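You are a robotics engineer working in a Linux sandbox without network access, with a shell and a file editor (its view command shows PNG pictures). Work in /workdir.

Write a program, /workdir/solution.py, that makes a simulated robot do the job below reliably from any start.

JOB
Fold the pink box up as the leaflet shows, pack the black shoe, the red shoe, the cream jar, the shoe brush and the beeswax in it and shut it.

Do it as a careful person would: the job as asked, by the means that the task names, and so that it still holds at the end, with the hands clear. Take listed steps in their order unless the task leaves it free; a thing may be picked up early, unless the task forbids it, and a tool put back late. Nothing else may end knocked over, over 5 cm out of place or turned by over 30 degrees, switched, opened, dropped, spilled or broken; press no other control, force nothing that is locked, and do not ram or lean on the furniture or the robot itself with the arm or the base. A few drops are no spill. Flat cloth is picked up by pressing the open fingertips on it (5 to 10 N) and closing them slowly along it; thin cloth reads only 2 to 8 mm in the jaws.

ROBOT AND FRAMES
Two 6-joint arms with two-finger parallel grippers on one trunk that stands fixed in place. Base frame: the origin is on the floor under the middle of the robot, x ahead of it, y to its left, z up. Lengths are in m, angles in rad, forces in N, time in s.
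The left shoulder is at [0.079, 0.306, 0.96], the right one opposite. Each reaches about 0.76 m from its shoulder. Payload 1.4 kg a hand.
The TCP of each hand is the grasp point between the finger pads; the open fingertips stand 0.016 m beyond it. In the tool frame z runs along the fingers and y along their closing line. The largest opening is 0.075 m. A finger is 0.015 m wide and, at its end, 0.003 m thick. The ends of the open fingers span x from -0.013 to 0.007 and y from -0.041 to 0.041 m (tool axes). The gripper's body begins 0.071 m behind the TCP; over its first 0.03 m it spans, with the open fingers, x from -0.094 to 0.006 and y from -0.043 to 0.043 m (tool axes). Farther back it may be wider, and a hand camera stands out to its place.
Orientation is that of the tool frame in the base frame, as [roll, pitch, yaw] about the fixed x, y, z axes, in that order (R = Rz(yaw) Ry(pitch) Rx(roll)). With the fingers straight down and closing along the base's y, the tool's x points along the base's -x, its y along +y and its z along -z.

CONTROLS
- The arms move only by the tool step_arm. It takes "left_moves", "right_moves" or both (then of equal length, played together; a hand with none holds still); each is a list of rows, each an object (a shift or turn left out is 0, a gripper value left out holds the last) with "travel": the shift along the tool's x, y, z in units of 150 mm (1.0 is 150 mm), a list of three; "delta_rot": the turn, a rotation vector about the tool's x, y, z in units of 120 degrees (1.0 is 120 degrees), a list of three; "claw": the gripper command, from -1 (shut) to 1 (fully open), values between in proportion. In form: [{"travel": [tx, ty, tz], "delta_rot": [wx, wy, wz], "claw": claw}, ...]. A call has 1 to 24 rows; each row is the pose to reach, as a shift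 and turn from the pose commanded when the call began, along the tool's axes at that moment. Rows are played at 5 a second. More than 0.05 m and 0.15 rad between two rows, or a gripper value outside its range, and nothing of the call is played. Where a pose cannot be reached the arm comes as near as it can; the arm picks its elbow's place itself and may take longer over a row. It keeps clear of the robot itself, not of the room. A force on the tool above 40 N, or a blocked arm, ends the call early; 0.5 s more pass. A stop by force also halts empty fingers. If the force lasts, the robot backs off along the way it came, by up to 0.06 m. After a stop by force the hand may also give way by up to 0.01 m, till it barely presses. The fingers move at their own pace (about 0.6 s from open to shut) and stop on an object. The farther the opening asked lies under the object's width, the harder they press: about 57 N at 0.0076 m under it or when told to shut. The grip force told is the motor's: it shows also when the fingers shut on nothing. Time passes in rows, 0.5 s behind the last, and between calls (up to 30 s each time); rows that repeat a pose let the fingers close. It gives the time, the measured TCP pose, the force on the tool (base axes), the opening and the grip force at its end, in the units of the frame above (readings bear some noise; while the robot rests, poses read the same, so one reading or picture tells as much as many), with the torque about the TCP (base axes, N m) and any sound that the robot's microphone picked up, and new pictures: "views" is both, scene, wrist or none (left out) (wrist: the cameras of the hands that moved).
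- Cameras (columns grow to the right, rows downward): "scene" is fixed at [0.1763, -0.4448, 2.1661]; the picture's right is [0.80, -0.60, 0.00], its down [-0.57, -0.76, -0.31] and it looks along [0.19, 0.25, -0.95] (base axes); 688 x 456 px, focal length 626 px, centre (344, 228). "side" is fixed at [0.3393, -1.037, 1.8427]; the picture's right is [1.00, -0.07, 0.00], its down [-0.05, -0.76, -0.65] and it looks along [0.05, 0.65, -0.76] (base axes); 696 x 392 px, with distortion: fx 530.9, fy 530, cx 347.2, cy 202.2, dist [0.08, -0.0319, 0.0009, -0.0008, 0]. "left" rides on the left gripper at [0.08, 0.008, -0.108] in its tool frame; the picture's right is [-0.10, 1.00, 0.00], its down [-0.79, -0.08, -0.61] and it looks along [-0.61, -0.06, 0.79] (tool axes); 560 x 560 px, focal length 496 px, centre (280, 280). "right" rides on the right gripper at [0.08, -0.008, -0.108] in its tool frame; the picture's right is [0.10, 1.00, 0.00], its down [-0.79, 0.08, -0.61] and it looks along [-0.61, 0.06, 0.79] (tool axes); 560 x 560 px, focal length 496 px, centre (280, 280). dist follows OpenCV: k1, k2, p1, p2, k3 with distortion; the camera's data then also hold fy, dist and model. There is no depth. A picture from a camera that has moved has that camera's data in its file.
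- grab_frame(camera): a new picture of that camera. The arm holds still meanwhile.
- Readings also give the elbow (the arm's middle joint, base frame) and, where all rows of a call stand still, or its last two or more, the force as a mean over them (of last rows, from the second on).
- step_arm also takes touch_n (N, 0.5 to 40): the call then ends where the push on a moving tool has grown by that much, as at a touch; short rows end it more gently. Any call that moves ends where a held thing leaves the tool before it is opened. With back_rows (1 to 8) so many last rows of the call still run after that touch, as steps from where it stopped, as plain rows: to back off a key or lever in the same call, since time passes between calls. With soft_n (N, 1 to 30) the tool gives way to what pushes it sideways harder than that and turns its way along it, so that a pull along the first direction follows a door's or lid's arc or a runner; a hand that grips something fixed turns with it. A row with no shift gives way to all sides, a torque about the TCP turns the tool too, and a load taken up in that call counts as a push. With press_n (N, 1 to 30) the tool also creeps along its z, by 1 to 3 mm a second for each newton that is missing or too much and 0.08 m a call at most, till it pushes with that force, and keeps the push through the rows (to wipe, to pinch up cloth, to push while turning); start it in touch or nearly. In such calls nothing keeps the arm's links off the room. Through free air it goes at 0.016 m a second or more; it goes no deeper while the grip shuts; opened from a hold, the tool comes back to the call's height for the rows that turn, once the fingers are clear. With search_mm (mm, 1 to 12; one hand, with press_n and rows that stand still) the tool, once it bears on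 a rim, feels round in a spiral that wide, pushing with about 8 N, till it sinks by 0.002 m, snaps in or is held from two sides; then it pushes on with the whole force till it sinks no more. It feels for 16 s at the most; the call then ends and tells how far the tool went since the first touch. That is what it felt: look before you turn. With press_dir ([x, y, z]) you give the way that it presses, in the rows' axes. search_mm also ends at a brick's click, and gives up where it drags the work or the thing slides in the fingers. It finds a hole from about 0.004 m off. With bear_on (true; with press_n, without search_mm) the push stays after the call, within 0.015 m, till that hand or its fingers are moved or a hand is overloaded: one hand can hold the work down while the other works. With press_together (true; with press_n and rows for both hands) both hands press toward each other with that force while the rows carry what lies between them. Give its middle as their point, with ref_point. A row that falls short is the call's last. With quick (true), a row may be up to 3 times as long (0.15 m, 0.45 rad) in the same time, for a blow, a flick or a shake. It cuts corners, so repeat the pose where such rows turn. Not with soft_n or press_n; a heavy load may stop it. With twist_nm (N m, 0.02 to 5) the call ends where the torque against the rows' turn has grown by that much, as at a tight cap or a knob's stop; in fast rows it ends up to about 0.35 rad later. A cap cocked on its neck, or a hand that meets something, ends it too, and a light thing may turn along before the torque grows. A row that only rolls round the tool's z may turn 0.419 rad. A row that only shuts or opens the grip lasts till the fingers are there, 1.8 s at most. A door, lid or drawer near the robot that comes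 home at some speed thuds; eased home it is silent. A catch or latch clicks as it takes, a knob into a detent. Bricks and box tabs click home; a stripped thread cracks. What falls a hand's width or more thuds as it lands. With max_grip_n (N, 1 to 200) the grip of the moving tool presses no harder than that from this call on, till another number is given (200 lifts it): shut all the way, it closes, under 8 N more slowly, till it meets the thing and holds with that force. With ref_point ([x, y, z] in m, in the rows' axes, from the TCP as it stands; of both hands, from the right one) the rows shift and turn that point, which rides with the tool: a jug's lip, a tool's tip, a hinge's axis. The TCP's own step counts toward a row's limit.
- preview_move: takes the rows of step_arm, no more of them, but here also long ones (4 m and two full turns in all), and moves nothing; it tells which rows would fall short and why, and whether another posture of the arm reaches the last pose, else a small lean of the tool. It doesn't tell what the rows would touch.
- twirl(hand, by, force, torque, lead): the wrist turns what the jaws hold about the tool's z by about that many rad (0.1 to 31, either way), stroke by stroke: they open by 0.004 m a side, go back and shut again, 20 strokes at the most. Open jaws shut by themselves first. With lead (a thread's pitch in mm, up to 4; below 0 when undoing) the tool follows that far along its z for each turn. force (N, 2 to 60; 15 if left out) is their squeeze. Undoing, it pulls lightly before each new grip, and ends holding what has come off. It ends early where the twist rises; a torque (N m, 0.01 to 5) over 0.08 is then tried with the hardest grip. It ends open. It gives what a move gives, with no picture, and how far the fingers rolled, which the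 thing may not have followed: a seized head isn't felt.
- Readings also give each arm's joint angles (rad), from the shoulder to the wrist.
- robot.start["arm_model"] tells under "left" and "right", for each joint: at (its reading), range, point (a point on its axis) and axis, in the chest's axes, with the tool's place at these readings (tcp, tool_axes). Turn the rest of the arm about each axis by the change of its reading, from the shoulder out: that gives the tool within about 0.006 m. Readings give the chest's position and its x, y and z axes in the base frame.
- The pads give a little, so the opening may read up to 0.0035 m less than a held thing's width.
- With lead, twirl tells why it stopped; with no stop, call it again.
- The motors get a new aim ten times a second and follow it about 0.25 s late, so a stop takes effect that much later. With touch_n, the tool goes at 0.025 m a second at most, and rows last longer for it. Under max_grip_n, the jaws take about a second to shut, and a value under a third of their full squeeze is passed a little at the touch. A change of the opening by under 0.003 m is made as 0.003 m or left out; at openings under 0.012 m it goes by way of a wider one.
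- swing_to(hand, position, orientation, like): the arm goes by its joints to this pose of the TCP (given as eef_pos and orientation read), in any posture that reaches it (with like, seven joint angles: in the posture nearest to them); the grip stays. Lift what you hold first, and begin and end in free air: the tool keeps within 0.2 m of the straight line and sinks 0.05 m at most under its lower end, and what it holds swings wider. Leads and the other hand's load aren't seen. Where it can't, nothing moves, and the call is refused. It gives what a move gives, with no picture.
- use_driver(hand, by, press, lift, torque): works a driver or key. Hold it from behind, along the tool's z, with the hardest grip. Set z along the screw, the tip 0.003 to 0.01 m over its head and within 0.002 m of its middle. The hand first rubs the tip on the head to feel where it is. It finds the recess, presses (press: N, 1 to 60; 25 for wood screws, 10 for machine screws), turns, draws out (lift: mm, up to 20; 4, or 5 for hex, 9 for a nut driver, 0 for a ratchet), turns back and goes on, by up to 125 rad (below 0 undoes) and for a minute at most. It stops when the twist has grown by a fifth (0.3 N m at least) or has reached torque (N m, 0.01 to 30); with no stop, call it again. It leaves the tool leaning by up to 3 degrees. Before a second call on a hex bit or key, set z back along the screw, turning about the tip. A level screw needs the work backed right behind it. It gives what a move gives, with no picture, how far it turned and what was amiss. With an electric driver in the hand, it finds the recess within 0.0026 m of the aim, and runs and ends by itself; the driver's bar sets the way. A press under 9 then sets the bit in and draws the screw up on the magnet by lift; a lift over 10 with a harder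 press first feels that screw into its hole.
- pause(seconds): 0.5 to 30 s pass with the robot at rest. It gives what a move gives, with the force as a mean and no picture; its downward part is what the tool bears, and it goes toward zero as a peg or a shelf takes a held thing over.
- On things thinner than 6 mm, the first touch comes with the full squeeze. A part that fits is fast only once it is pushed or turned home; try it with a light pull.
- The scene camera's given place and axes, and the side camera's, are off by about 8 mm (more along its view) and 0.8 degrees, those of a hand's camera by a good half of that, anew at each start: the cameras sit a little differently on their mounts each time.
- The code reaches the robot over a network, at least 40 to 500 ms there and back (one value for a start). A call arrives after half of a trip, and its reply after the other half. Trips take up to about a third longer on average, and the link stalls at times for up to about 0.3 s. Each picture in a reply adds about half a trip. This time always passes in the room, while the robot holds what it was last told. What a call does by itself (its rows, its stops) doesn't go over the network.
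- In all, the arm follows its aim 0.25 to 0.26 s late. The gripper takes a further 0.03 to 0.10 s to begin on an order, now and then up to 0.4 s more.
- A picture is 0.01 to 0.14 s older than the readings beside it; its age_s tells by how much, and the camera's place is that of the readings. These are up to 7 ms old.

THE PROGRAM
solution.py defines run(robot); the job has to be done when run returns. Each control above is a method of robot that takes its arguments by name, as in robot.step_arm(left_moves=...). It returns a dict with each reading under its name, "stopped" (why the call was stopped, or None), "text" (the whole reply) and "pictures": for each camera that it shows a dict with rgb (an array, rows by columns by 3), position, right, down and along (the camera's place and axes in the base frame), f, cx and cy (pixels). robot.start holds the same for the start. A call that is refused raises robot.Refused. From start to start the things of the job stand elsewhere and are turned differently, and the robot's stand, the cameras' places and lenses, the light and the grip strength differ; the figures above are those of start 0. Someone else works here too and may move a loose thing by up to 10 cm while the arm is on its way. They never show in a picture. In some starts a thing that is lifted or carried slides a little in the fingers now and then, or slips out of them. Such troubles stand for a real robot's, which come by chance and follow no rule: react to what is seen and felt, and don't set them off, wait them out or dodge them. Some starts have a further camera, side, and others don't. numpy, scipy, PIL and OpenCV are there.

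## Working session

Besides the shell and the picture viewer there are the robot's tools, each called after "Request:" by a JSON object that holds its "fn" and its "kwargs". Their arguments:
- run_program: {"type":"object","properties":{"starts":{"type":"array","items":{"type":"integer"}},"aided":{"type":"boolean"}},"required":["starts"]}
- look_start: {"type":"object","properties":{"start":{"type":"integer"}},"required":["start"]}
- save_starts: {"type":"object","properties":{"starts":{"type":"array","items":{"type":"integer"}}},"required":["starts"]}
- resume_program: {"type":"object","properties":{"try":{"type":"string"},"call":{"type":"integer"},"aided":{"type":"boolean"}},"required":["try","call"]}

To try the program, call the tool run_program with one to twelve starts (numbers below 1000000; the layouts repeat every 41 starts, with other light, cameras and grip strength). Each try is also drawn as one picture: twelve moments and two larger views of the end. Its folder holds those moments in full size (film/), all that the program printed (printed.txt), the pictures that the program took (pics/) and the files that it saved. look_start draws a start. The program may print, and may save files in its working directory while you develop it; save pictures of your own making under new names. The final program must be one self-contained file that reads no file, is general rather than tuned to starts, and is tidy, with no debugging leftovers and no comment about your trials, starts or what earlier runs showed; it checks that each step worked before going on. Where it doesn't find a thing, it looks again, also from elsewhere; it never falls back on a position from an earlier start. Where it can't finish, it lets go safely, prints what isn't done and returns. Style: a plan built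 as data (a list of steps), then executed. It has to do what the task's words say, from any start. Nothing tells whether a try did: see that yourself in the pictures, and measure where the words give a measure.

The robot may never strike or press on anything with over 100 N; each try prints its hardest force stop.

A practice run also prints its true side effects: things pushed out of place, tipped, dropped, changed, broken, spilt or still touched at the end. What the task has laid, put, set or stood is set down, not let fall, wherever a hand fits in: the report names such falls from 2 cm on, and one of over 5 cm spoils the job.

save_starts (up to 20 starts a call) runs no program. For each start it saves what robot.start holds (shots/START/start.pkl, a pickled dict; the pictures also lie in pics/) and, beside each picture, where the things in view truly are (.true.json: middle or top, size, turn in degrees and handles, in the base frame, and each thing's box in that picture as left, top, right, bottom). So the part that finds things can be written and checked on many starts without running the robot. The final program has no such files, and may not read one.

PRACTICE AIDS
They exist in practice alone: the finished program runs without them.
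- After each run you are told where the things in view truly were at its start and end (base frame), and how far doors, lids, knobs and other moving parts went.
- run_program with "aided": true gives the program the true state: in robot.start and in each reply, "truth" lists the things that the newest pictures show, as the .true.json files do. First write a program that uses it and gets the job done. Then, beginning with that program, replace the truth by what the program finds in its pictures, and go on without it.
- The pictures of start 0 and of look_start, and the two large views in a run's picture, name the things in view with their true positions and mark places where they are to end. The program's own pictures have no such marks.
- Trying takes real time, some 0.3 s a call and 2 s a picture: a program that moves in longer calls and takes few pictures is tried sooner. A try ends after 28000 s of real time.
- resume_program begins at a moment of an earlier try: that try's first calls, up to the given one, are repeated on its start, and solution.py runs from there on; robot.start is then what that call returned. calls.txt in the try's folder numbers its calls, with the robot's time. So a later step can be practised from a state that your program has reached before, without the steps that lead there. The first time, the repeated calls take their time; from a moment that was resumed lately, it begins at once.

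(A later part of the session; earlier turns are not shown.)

```bash
cd /workdir
cat > y4.py <<'E'
def run(robot):
    cell = begin(robot); DEV.strict = True; w = cell.world; name = 'right side'
    score, clamp, _ = arrange(*bend_side_options(cell, name)); arm = clamp.arm
    take_places(cell, clamp, clamp.around(75, 8, 32, 60))
    arm.move(clamp.around(75, 8, 32, 30)); arm.settle(1.5); arm.move(clamp.around(75, 8, 32))
    arm.move(*[clamp.around(75, 8, outer) for outer in (24, 16, 8)], *[clamp.around(75, half, half) for half in (4, 0, 0, 0)])
    for peak, t in ((120, 0.5), (120, 5), (120, 30), (145, 0.5), (145, 30), (151, 5)):
        arm.move(*[clamp.around(angle, press=3) for angle in np.linspace(80, peak, 12)], turn=7)
        cell.call("pause", seconds=t); show(("over", peak, t), clamp)
        r = 75 if peak < 130 else 90
        arm.move(*[clamp.around(angle) for angle in np.linspace(peak, r, 8)], turn=7)
        arm.move(*[clamp.around(r, 12, 12)] * 3); show("rel", clamp)
        arm.move(*[clamp.around(80, half, half) for half in (8, 4, 0, 0, 0)])
E
./mk.sh y4.py runs/064_start18/ck_lift_r.pkl; python3 dryrun.py 2>&1 | tail -3
```

```text
call 148
dry ok 182 calls 1 s
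```

Request:
{"fn": "resume_program", "kwargs": {"try": "064_start18", "call": 148, "aided": true}}

```text
start 18: the program ran to its end; ended at 424 s after 35 calls; force stops 0; side effects: sample box right side is still touched; picture: runs/071_start18/film.png
truly, at the start (base frame, m): pink box middle [0.369, -0.078, 0.741], turned -2.0 degrees; black shoe middle [0.467, 0.286, 0.755], turned 96.0 degrees; pink box inside top [0.369, -0.077, 0.743], turned -2.0 degrees; red shoe middle [0.308, 0.339, 0.755], turned -48.0 degrees; cream jar middle [0.199, -0.373, 0.755], turned 26.0 degrees; shoe brush middle [0.521, -0.323, 0.753], turned -135.0 degrees; beeswax middle [0.433, -0.295, 0.751], turned -139.0 degrees; pink box inner wall middle [0.363, -0.215, 0.741], turned to 0.0 degrees (shut 90.0, open 0.0); pink box wall top middle [0.364, -0.192, 0.741], turned to -0.0 degrees (shut 90.0, open 0.0); pink box front wall middle [0.365, -0.168, 0.741], turned to -0.0 degrees (shut 90.0, open 0.0); pink box left front ear middle [0.223, -0.164, 0.741], turned to 0.0 degrees (shut 90.0, open 0.0); pink box left side middle [0.227, -0.072, 0.741], turned to 0.0 degrees (shut 90.0, open 0.0); pink box right front ear middle [0.507, -0.175, 0.741], turned to 0.0 degrees (shut 90.0, open 0.0); orange last forepart middle [0.326, -0.445, 0.767], turned -90.0 degrees; pink box right side middle [0.511, -0.084, 0.741], turned to 0.0 degrees (shut 90.0, open 0.0); pink box back wall middle [0.372, 0.011, 0.741], turned to -0.0 degrees (shut 90.0, open 0.0)
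truly, at the end (base frame, m): pink box middle [0.396, 0.001, 0.742], turned 60.0 degrees; black shoe middle [0.467, 0.286, 0.755], turned 96.0 degrees; pink box inside top [0.394, 0.002, 0.743], turned 60.0 degrees; red shoe middle [0.308, 0.339, 0.755], turned -48.0 degrees; cream jar middle [0.199, -0.373, 0.755], turned 26.0 degrees; shoe brush middle [0.521, -0.323, 0.753], turned -135.0 degrees; beeswax middle [0.433, -0.295, 0.751], turned -139.0 degrees; pink box right side middle [0.459, 0.11, 0.762], turned to 79.5 degrees (shut 90.0, open 0.0); pink box right back ear middle [0.384, 0.158, 0.761], turned to -10.7 degrees (shut 90.0, open 0.0); pink box right front ear middle [0.54, 0.068, 0.761], turned to -10.5 degrees (shut 90.0, open 0.0); pink box back wall middle [0.318, 0.047, 0.742], turned to -0.1 degrees (shut 90.0, open 0.0); pink box front wall middle [0.473, -0.044, 0.742], turned to 0.2 degrees (shut 90.0, open 0.0); pink box right lid wing middle [0.31, 0.205, 0.742], turned to 0.2 degrees (shut 90.0, open 0.0); pink box wall top middle [0.494, -0.056, 0.742], turned to -0.1 degrees (shut 90.0, open 0.0); pink box inner wall middle [0.514, -0.068, 0.742], turned to 0.1 degrees (shut 90.0, open 0.0); pink box lid middle [0.245, 0.089, 0.742], turned to 0.0 degrees (shut 90.0, open 0.0)
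truly, parts that move: pink box inner wall turns from 90 (shut) to 0 (open) degrees: 0 at the start, 0 to 0.2 on the way, 0.1 at the end; pink box wall top turns from 90 (shut) to 0 (open) degrees: -0 at the start, -0.1 to -0 on the way, -0.1 at the end; pink box front wall turns from 90 (shut) to 0 (open) degrees: -0 at the start, -0 to 0.2 on the way, 0.2 at the end; pink box left front ear turns from 90 (shut) to 0 (open) degrees: 0 at the start, 0 to 0 on the way, 0 at the end; pink box left side turns from 90 (shut) to 0 (open) degrees: 0 at the start, 0 to 0 on the way, 0 at the end; pink box right front ear turns from 90 (shut) to 0 (open) degrees: 0 at the start, -24.9 to 0.6 on the way, -10.5 at the end; pink box right side turns from 90 (shut) to 0 (open) degrees: 0 at the start, 0 to 146.6 on the way, 79.5 at the end; pink box back wall turns from 90 (shut) to 0 (open) degrees: -0 at the start, -0.2 to 0.3 on the way, -0.1 at the end
  ('over', 120, 0.5) tip [-17.  21.] P [ 2.8 -0.3 -6.5] g2 SR118 FR1
  rel tip [17.8 18.2] P [-0.5  0.2 -2.2] g24 SR64
  ('over', 120, 5) tip [-10.3  13.6] P [ 0.9 -0.3 -3.6] g2 SR119
  rel tip [16.2 12.5] P [ 0.   0.  -0.4] g24 SR70
  ('over', 120, 30) tip [-10.3  12. ] P [ 0.6 -0.1 -3. ] g2 SR119
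  rel tip [16.2 12.2] P [-0.1 -0.2 -0.4] g24 SR70
  ('over', 145, 0.5) tip [-17.8   7.4] P [ 2.5 -0.2 -2.5] g2 SR141 FR-9 BR-10
  rel tip [11.7 14.1] P [ 0.1 -0.2  0.2] g24 SR80 FR-1 BR-1
  ('over', 145, 30) tip [-17.3   9.7] P [ 2.3 -0.6 -3.4] g2 SR142 FR-13 BR-14
  rel tip [13.  17.2] P [-0.1 -0.1 -0.8] g24 SR85 FR-1 BR-1
  ('over', 151, 5) tip [-20.2   8.9] P [ 3.4 -0.3 -3. ] g2 SR147 FR-25 BR-25
  rel tip [13.  16.9] P [-0.2 -0.1 -0.7] g24 SR87 FR-10 BR-11
```

```bash
cd /workdir && python3 - <<'E'
p='src/g_fold.py'; s=open(p).read()
s=s.replace('MOST = 140.0','MOST = 153.0').replace("Twist(arm, frame, sense, 30, 1, ahead)","Twist(arm, frame, sense, 33, 1, ahead)")
s=s.replace('''    cell.call("pause", seconds=2)
    show("over", twist)
    arm.move(*[twist.at(angle) for angle in range(130, 79, -10)], *[twist.at(80, 20)] * 2, twist.at(80, 20, 45), turn=7)''','''    cell.call("pause", seconds=5)
    show("over", twist)
    arm.move(*[twist.at(angle) for angle in range(139, 88, -10)], *[twist.at(89, 20)] * 2, twist.at(89, 20, 45), turn=7)''').replace("self.at(80, 20, 45)]","self.at(89, 20, 45)]").replace("set_angle(name, 77, 8)","set_angle(name, 89, 5)")
s=s.replace('''range(80, 146, 5)], turn=5)
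    cell.call("pause", seconds=4)''','''np.linspace(80, 146, 12)], turn=7)
    cell.call("pause", seconds=7)''').replace("set_angle(name, 83, 5)","set_angle(name, 85, 3)")
s=s.replace("87.6, 430.0, 2.7","87.6, 270.0, 2.7")
s=s.replace("need = self.TORQUE / self.WIDTH * np.clip((angle - rest) / (29 + 0.4 * rest), 0, 1)","need = np.interp(angle, (0, 22, 40, 85), (0, 300, 310, 220)) / self.WIDTH")
s=s.replace("def rising(self, angle, rest, overlap)","def rising(self, angle, overlap)").replace("self.rising(0, 0, 0), self.rising(45, 0, 8)","self.rising(0, 0), self.rising(45, 3)")
s=s.replace("return self.tip(x, z, across * self.TORQUE / radius * min(angle / 28, 1) - along * 3 * cos(angle))","""slant = min(24, 97 - angle)
        force = self.TORQUE / radius * min(angle / 22, 1) / cos(slant)
        return self.tip(x, z, (-force * cos(angle + slant), -force * sin(angle + slant)))""")
open(p,'w').write(s)
E
cat > y4.py <<'E'
def meet(roll, force):
    touch_table(roll, roll.beside(10), roll.beside(0, (0, -2)))
    roll.arm.move(roll.beside(0, (-3, -3), 0), roll.beside(0, (-force, -2), 0), step=6)
    roll.frame = shift(*np.clip(roll.miss()[:2], -10, 10)) @ roll.frame
    roll.arm.move(roll.beside(0, (-force, -2), 0), step=6)
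def front(cell):
    score, roll, hold = arrange(*roll_options(cell)); note('roll', score, roll, hold); arm = roll.arm
    take_places(cell, roll, roll.beside(60), hold); frame = roll.frame
    meet(roll, 7)
    arm.move(*[roll.rising(a, 0) for a in (6, 12, 18, 20, 18, 12, 6)], roll.beside(4, (-2, 0), 0), roll.beside(4), step=4); show('rel', roll)
    roll.frame = frame
    meet(roll, 5); ov = 3
    arm.move(*[roll.rising(b, ov) for b in range(5, 81, 5)], step=5); show(80, roll)
    assert roll.push()[0] < -1.5
    for k in range(3):
        x, z = roll.place(); ov = np.sqrt(87.6**2 - (x-3.5)**2) - z; print('overlap %.1f' % ov)
        if abs(ov-8) < 1.5: break
        p = roll.rising(80, 8); p.force = p.force + (0, 0, -2.7*np.sign(8-ov)*(1+0.3*k)); arm.move(p, step=3)
    arm.move(*[roll.rising(b, ov) for b in (85, 90, 95)], step=5); show(95, roll)
    for a in range(30, 91, 15): arm.move(*[roll.tipping(b, ov) for b in (a-10, a-5, a)], step=5); show(('tip', a), roll); assert np.linalg.norm(roll.push()) > 3
    assert roll.place()[1] < 47
    for a in range(0, 91, 15): arm.move(*[roll.sinking(b, ov) for b in (a-10, a-5, a)][2*(a==0):], step=5, views='wrist'); show(('sink', a), roll)
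    cell.call('pause', seconds=1); arm.move(*[roll.tip(-20, 12, gap=35, lean=0)]*3, roll.tip(-20, 70, gap=35, lean=0)); show('rel', roll)
    leave_places(cell, roll, hold); cell.look('scene'); print(hinges()); checkpoint(cell, 'roll')
def run(robot):
    global show, hinges
    cell = begin(robot); DEV.strict = True; w = cell.world; show0 = show
    show = lambda t, f: t in ('over', 'rel') and print('  ', t, hinges())
    for n in ('left side', 'right side'): lift_side(cell, n); assert now(n) != 0; bend_side(cell, n); scene(cell)
    carry(cell, shift(400,0,TABLE)@rz(90)); checkpoint(cell, 'carried')
    for n in ('left front ear', 'right front ear', 'left back ear', 'right back ear'): fold_ear(cell, n); scene(cell)
    carry(cell, shift(355,-30,TABLE)@rz(50), shift(335,-45,TABLE)@rz(20)); carry(cell, shift(375,-40,TABLE)@rz(0)); checkpoint(cell, 'B')
    show = show0; hinges = lambda: ' '.join('%s%.0f' % (v, DEV.truth[k]['now']) for k, v in SHORT.items() if k in DEV.seen and v in ('FW', 'WT', 'IW', 'FL', 'SL'))
    front(cell)
E
./mk.sh y4.py runs/059_start18/ck_slid.pkl; python3 dryrun.py 2>&1 | tail -16
```

```text
call 60
   rel 
== carry score 22 right {'sense': 1, 'along': 0.0, 'pitch': 0, 'radius': 23} None
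Traceback (most recent call last):
  File "/workdir/dryrun.py", line 23, in <module>
    t = time.time(); run(R()); print('dry ok', DEV.calls, 'calls %.0f s' % (time.time()-t))
                     ~~~^^^^^
  File "solution.py", line 1358, in run
    for n in ('left front ear', 'right front ear', 'left back ear', 'right back ear'): fold_ear(cell, n); scene(cell)
                                                                                       ~~~~~~~~^^^^^^^^^
  File "solution.py", line 1072, in fold_ear
    note(name, score, twist, hold)
    ~~~~^^^^^^^^^^^^^^^^^^^^^^^^^^
  File "solution.py", line 1322, in note
    print('==', name, 'score %.0f' % score, way.arm.hand, {k: v for k, v in way.__dict__.items() if isinstance(v, (int, float))}, hold and (apply(inverse(DEV.cell.world.box()) @ hold.frame, (0,0,0))[:2], hold.turn[:3,2].round(2).tolist()))
                                            ^^^^^^^
AttributeError: 'NoneType' object has no attribute 'arm'
```

```bash
cd /workdir && cat > /tmp/a.py <<'E'
exec(open('/workdir/dry.py').read())
w.state[:]=0
for n in ('left side','right side'): w.set_angle(n,86,1)
E=('left front ear', 'right front ear', 'left back ear', 'right back ear')
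print('cols: x=340,370,400,430,460 ; each LF RF LB RB')
for yaw in (0,20,40,60,75,90):
  for y in (-120,-60,0,60,120):
    out=[]
    for x in (340,370,400,430,460):
        w.state[:3]=x,y,yaw; o=''
        for n in E:
            f=crease_frame(w,n)
            tw=[Twist(arm,f,s,33,1,a) for arm in cell.arms.values() for s in (1,-1) for a in (0,30,60)]
            u=usable([(t,t.outline(),0) for t in tw],())
            g={t.arm.hand[0] for t,s,c in u if s.room>6}; o+='b' if len(g)==2 else g.pop() if g else '.'
        out.append(o)
    print('%3d %4d'%(yaw,y),' '.join(out))
E
time python3 /tmp/a.py
```

```text
cols: x=340,370,400,430,460 ; each LF RF LB RB
  0 -120 rrbr rrb. rrb. r.b. r.b.
  0  -60 rrl. rrb. r.b. r.b. r.b.
  0    0 rrll r.l. b.b. b.b. b.b.
  0   60 r.ll b.ll b.l. b.l. b.l.
  0  120 blll b.ll b.ll b.l. b.l.
 20 -120 rr.r rr.. r.b. r.r. r.r.
 20  -60 rr.. r..l r.b. r.b. r.b.
 20    0 r..l r..l r.bl r.b. r.b.
 20   60 r..l r..l r.bl r.bl r.b.
 20  120 rl.l r..l r.ll r.ll r.l.
 40 -120 rr.r r..r r.r. r.r. r.r.
 40  -60 r... r... r.r. r.r. r.r.
 40    0 b... r... r.r. r.r. r.r.
 40   60 bl.. b... r.r. r.r. r.bl
 40  120 bl.l rl.l r.bl r.bl r.ll
 60 -120 rr.b r..b r.rb r.r. r.r.
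 60  -60 r..b r..l r.rl r.r. r.r.
 60    0 r... r... r.r. r.r. r.r.
 60   60 bl.. rl.. rlr. r.r. r.r.
 60  120 bl.. bl.. blr. b.r. ..r.
 75 -120 .r.r ...b ..rb ..rb ..rr
 75  -60 r..r r..b r.rl ..rl ..rl
 75    0 r..l r.ll r.bl r.bl ..rl
 75   60 b..l r.ll r.bl r.bl ..r.
 75  120 bl.. bll. .lr. .lr. ..r.
 90 -120 .b.r .rrb ..rb ..rb ..rb
 90  -60 .l.r .lrb ..rb ..rb ..rl
 90    0 ..lr ..rl ..rl ..rl ..rl
 90   60 r.l. r.bl ..bl ..bl ..rl
 90  120 b.l. l.bl ..bl ..bl ..bl
real	0m17.667s
user	0m17.848s
sys	0m0.020s
```

```bash
cd /workdir && python3 - <<'E'
s=open('y4.py').read()
s=s.replace("carry(cell, shift(400,0,TABLE)@rz(90)); checkpoint","carry(cell, shift(335,-35,TABLE)@rz(20)); carry(cell, shift(348,-8,TABLE)@rz(0)); checkpoint").replace("    carry(cell, shift(355,-30,TABLE)@rz(50), shift(335,-45,TABLE)@rz(20)); carry(cell, shift(375,-40,TABLE)@rz(0)); checkpoint(cell, 'B')","    checkpoint(cell, 'B')")
open('y4.py','w').write(s)
p='src/g_fold.py'; s=open(p).read()
s=s.replace("for ahead in (0, 25, 50)]","for ahead in (0, 30, 58)]").replace("twist.ahead / 12","twist.ahead / 20")
s=s.replace("self.at(self.ahead), self.at(95), self.at(self.MOST)","*map(self.at, np.linspace(self.ahead, self.MOST, 5))")
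open(p,'w').write(s)
E
./mk.sh y4.py runs/059_start18/ck_slid.pkl; python3 dryrun.py 2>&1 | grep -v "^  " | cut -c1-200
```

```text
call 60
== left side score 18 right {'sense': 1, 'along': 0.0, 'pitch': 20} (array([70.,  0.]), [0.0, -0.0, -1.0])
== left side score 13 left {'sense': 1, 'along': 0.0, 'pitch': -20, 'radius': 15} None
== right side score 18 left {'sense': -1, 'along': 0.0, 'pitch': 0} (array([-70.,  -0.]), [0.25, -0.07, -0.97])
== right side score 16 left {'sense': -1, 'along': 0.0, 'pitch': -10, 'radius': 15} None
== carry score 20 left {'sense': -1, 'along': 0.0, 'pitch': -15, 'radius': 23} None
== carry score 18 left {'sense': -1, 'along': 0.0, 'pitch': -30, 'radius': 23} None
== left front ear score 0 right {'radius': 33, 'height': 1, 'ahead': 58} (array([ 80., 175.]), [0.0, -0.0, -1.0])
== right front ear score 22 right {'radius': 33, 'height': 1, 'ahead': 0} (array([-80., 175.]), [0.0, -0.0, -1.0])
== left back ear score 6 left {'radius': 33, 'height': 1, 'ahead': 58} (array([  70., -125.]), [0.0, 0.0, -1.0])
== right back ear score 8 left {'radius': 33, 'height': 1, 'ahead': 0} (array([ -70., -125.]), [0.0, -0.0, -1.0])
== roll score 15 right {'sense': 1, 'along': 0.0, 'pitch': 10} (array([ 0., 45.]), [-0.09, -0.24, -0.97])
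overlap 3.0
overlap 7.9

dry ok 237 calls 8 s
```

```bash
cd /workdir && sed -i 's/shift(348,-8,TABLE)@rz(0)/shift(357,12,TABLE)@rz(0)/' y4.py; ./mk.sh y4.py runs/059_start18/ck_slid.pkl; python3 dryrun.py 2>&1 | grep -v "^  " | cut -c1-100 | tail -12; sed -i 's/shift(357,12,TABLE)@rz(0)/shift(355,-12,TABLE)@rz(2)/' y4.py; ./mk.sh y4.py runs/059_start18/ck_slid.pkl; python3 dryrun.py 2>&1 | grep -v "^  " | cut -c1-100 | tail -10
```

```text
call 60
== right side score 16 left {'sense': -1, 'along': 0.0, 'pitch': -10, 'radius': 15} None
== carry score 20 left {'sense': -1, 'along': 0.0, 'pitch': -15, 'radius': 23} None
== carry score 18 left {'sense': -1, 'along': 0.0, 'pitch': -30, 'radius': 23} None
== left front ear score 9 right {'radius': 33, 'height': 1, 'ahead': 58} (array([ 80., 175.]), [0.0,
== right front ear score 9 right {'radius': 33, 'height': 1, 'ahead': 0} (array([-80., 175.]), [0.0,
== left back ear score 14 left {'radius': 33, 'height': 1, 'ahead': 30} (array([  70., -125.]), [0.0
== right back ear score 9 left {'radius': 33, 'height': 1, 'ahead': 0} (array([ -70., -125.]), [0.0,
== roll score 15 right {'sense': 1, 'along': 0.0, 'pitch': 10} (array([ 0., 45.]), [-0.09, -0.24, -0
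overlap 3.0
overlap 7.9

dry ok 237 calls 9 s
call 60
== carry score 18 left {'sense': -1, 'along': 0.0, 'pitch': -30, 'radius': 23} None
== left front ear score 11 right {'radius': 33, 'height': 1, 'ahead': 58} (array([ 80., 175.]), [0.0
== right front ear score 17 right {'radius': 33, 'height': 1, 'ahead': 0} (array([-80., 175.]), [0.0
== left back ear score 9 left {'radius': 33, 'height': 1, 'ahead': 58} (array([  70., -125.]), [-0.0
== right back ear score 4 left {'radius': 33, 'height': 1, 'ahead': 0} (array([ -70., -125.]), [0.0,
== roll score 15 right {'sense': 1, 'along': 0.0, 'pitch': 10} (array([ 0., 45.]), [-0.09, -0.24, -0
overlap 3.0
overlap 7.9

dry ok 237 calls 10 s
```

```bash
cd /workdir && sed -i 's/shift(355,-12,TABLE)@rz(2)/shift(356,4,TABLE)@rz(0)/' y4.py; ./mk.sh y4.py runs/059_start18/ck_slid.pkl; python3 dryrun.py 2>&1 | grep -v "^  " | cut -c1-50 | tail -9
```

```text
call 60
== left front ear score 8 right {'radius': 33, 'he
== right front ear score 13 right {'radius': 33, '
== left back ear score 13 left {'radius': 33, 'hei
== right back ear score 6 left {'radius': 33, 'hei
== roll score 15 right {'sense': 1, 'along': 0.0, 
overlap 3.0
overlap 7.9

dry ok 237 calls 9 s
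```

Request:
{"fn": "resume_program", "kwargs": {"try": "059_start18", "call": 60, "aided": true}}

```text
start 18: the program crashed; ended at 577 s after 223 calls; force stops 0; side effects: sample box is still touched; picture: runs/072_start18/film.png
truly, at the start (base frame, m): pink box middle [0.369, -0.078, 0.741], turned -2.0 degrees; black shoe middle [0.467, 0.286, 0.755], turned 96.0 degrees; pink box inside top [0.369, -0.077, 0.743], turned -2.0 degrees; red shoe middle [0.308, 0.339, 0.755], turned -48.0 degrees; cream jar middle [0.199, -0.373, 0.755], turned 26.0 degrees; shoe brush middle [0.521, -0.323, 0.753], turned -135.0 degrees; beeswax middle [0.433, -0.295, 0.751], turned -139.0 degrees; pink box inner wall middle [0.363, -0.215, 0.741], turned to 0.0 degrees (shut 90.0, open 0.0); pink box wall top middle [0.364, -0.192, 0.741], turned to -0.0 degrees (shut 90.0, open 0.0); pink box front wall middle [0.365, -0.168, 0.741], turned to -0.0 degrees (shut 90.0, open 0.0); pink box left front ear middle [0.223, -0.164, 0.741], turned to 0.0 degrees (shut 90.0, open 0.0); pink box left side middle [0.227, -0.072, 0.741], turned to 0.0 degrees (shut 90.0, open 0.0); pink box right front ear middle [0.507, -0.175, 0.741], turned to 0.0 degrees (shut 90.0, open 0.0); orange last forepart middle [0.326, -0.445, 0.767], turned -90.0 degrees; pink box right side middle [0.511, -0.084, 0.741], turned to 0.0 degrees (shut 90.0, open 0.0); pink box back wall middle [0.372, 0.011, 0.741], turned to -0.0 degrees (shut 90.0, open 0.0)
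truly, at the end (base frame, m): pink box middle [0.344, 0.002, 0.741], turned 0.0 degrees; black shoe middle [0.473, 0.293, 0.755], turned 91.0 degrees; pink box inside top [0.344, 0.003, 0.743], turned 0.0 degrees; red shoe middle [0.308, 0.339, 0.755], turned -48.0 degrees; cream jar middle [0.199, -0.373, 0.755], turned 26.0 degrees; shoe brush middle [0.521, -0.323, 0.753], turned -135.0 degrees; beeswax middle [0.433, -0.295, 0.751], turned -139.0 degrees; pink box back wall middle [0.344, 0.091, 0.741], turned to 0.2 degrees (shut 90.0, open 0.0); pink box wall top middle [0.345, -0.102, 0.77], turned to 0.1 degrees (shut 90.0, open 0.0); pink box inner wall middle [0.345, -0.12, 0.785], turned to 0.4 degrees (shut 90.0, open 0.0); pink box front wall middle [0.345, -0.083, 0.755], turned to 39.5 degrees (shut 90.0, open 0.0); pink box left back ear middle [0.244, 0.067, 0.764], turned to 88.8 degrees (shut 90.0, open 0.0); pink box right back ear middle [0.444, 0.07, 0.764], turned to 85.4 degrees (shut 90.0, open 0.0); pink box right front ear middle [0.442, -0.065, 0.764], turned to 86.5 degrees (shut 90.0, open 0.0); pink box left front ear middle [0.247, -0.065, 0.764], turned to 89.5 degrees (shut 90.0, open 0.0); pink box lid middle [0.343, 0.176, 0.742], turned to -0.1 degrees (shut 90.0, open 0.0)
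truly, parts that move: pink box inner wall turns from 90 (shut) to 0 (open) degrees: 0 at the start, -0.1 to 8.7 on the way, 0.4 at the end; pink box wall top turns from 90 (shut) to 0 (open) degrees: -0 at the start, -0.1 to 9.9 on the way, 0.1 at the end; pink box front wall turns from 90 (shut) to 0 (open) degrees: -0 at the start, -5.1 to 72.4 on the way, 39.5 at the end; pink box left front ear turns from 90 (shut) to 0 (open) degrees: 0 at the start, -18.3 to 152.8 on the way, 89.5 at the end; pink box left side turns from 90 (shut) to 0 (open) degrees: 0 at the start, 0 to 144.1 on the way, 85.3 at the end; pink box right front ear turns from 90 (shut) to 0 (open) degrees: 0 at the start, -15.2 to 147.3 on the way, 86.5 at the end; pink box right side turns from 90 (shut) to 0 (open) degrees: 0 at the start, 0 to 143.1 on the way, 84.6 at the end; pink box back wall turns from 90 (shut) to 0 (open) degrees: -0 at the start, -6.4 to 1.2 on the way, 0.2 at the end
sured one
   over SR143 FR-15 BR-16
   rel SR84 FR-3 BR-4
scene 0.82 [394.6   3.9  59.6] SL88 SR87 | 394 2 z742 yaw60 t0 
== carry score 20 left {'sense': -1, 'along': 0.0, 'pitch': -15, 'radius': 23} None
== carry score 18 left {'sense': -1, 'along': 0.0, 'pitch': -30, 'radius': 23} None
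CHECKPOINT carried call 180 t342
== left front ear score 16 right {'radius': 33, 'height': 1, 'ahead': 58} (array([ 80., 175.]), [0.0, -0.0, -1.0])
   over SL85 FL153 BL-7 BR-4 FW1 BW-5 LID4
   rel SL85 FL90 BR-4 FW1 BW-1 LID1
scene 0.84 [354.5   4.3  -0.5] SL88 SR87 FL89 | 350 0 z742 yaw0 t0 
== right front ear score 22 right {'radius': 33, 'height': 1, 'ahead': 0} (array([-80., 175.]), [0.0, -0.0, -1.0])
   over SR87 FR147 BL-7 BR-4 FW1
   rel SR85 FR86 BL-7 FW1
scene 0.84 [353.2   3.6  -1.1] SL88 SR87 FL89 FR89 | 349 0 z742 yaw-1 t0 
== left back ear score 18 left {'radius': 33, 'height': 1, 'ahead': 58} (array([  70., -125.]), [0.0, 0.26, -0.97])
   over SL86 SR84 FL90 FR86 BL151 FW-5 WT1 IW2 BW1
   rel SL85 SR84 FR86 BL89 FW-1
scene 0.87 [351.1   3.9  -0.7] SL88 SR87 FL89 FR90 BL89 | 346 1 z742 yaw-1 t0 
== right back ear score 20 left {'radius': 33, 'height': 1, 'ahead': 0} (array([ -70., -125.]), [0.0, -0.0, -1.0])
   over SL85 SR86 FL90 FR86 BR146
   rel SL85 SR85 FL90 BR85
scene 0.83 [348.4   5.8   0.1] SL88 SR87 FL89 FR91 BL89 BR89 | 344 2 z742 yaw0 t0 
CHECKPOINT B call 253 t516
== roll score 14 right {'sense': 1, 'along': 0.0, 'pitch': 10} (array([ 0., 45.]), [-0.09, -0.24, -0.97])
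  rel tip [96.8  1.1] P [0.1 0.3 1.1] g55 SL85 FW1 WT1 IW1
  80 tip [19.3 83.5] P [-2.8 -0.3  0.1] g55 SL85 FW72 WT8 IW7
overlap 2.6
overlap 3.5
overlap 3.5
  95 tip [-17.   87.5] P [-0.1 -0.1 -0.3] g55 FL90 FW40 WT0 IW0
  ('tip', 30) tip [-36.9  70.3] P [-0.2 -0.  -0.7] g55 FL90 FW40 WT0 IW0
Traceback (most recent call last):
  File "solution.py", line 1361, in run
    front(cell)
    ~~~~~^^^^^^
  File "solution.py", line 1347, in front
    for a in range(30, 91, 15): arm.move(*[roll.tipping(b, ov) for b in (a-10, a-5, a)], step=5); show(('tip', a), roll); assert np.linalg.norm(roll.push()) > 3
                                                                                                                                 ^^^^^^^^^^^^^^^^^^^^^^^^^^^^^^^
AssertionError
```

```bash
cd /workdir && cut -c1-130 $(ls -d runs/* | tail -1)/printed.txt | grep -E "scene|CHECK|!!" | head -24
```

```text
scene 0.86 [389.8   3.5  59.7] SL88 | 388 0 z742 yaw60 t0 
  !! stopped in row 4 (left hand): the held thing left the tool; the commanded pose is now the measured one
scene 0.82 [394.6   3.9  59.6] SL88 SR87 | 394 2 z742 yaw60 t0 
CHECKPOINT carried call 180 t342
scene 0.84 [354.5   4.3  -0.5] SL88 SR87 FL89 | 350 0 z742 yaw0 t0 
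scene 0.84 [353.2   3.6  -1.1] SL88 SR87 FL89 FR89 | 349 0 z742 yaw-1 t0 
scene 0.87 [351.1   3.9  -0.7] SL88 SR87 FL89 FR90 BL89 | 346 1 z742 yaw-1 t0 
scene 0.83 [348.4   5.8   0.1] SL88 SR87 FL89 FR91 BL89 BR89 | 344 2 z742 yaw0 t0 
CHECKPOINT B call 253 t516
```

```bash
cd /workdir && ls && wc -l src/*.py dev.py y4.py
```

```text
__pycache__
dev.py
dry.py
dryrun.py
fit1.py
fit2.py
lib0.py
lib1.py
lib2.py
log.pkl
mk.sh
mont.py
off1.py
off2.py
off3.py
off4.py
off5.py
old
pics
runs
scan1.py
scan2.py
shots
solution.py
src
start0
t0.py
tab.py
top.py
v
x1.py
x2.py
x3.py
x4.py
x5.py
y1.py
y2.py
y3.py
y4.py
y5.py
  209 src/a_geom.py
   68 src/b_box.py
  178 src/c_arm.py
  238 src/d_see.py
   74 src/e_start.py
  100 src/f_plan.py
  270 src/g_fold.py
  136 src/h_move.py
   54 dev.py
   34 y4.py
 1361 total
```

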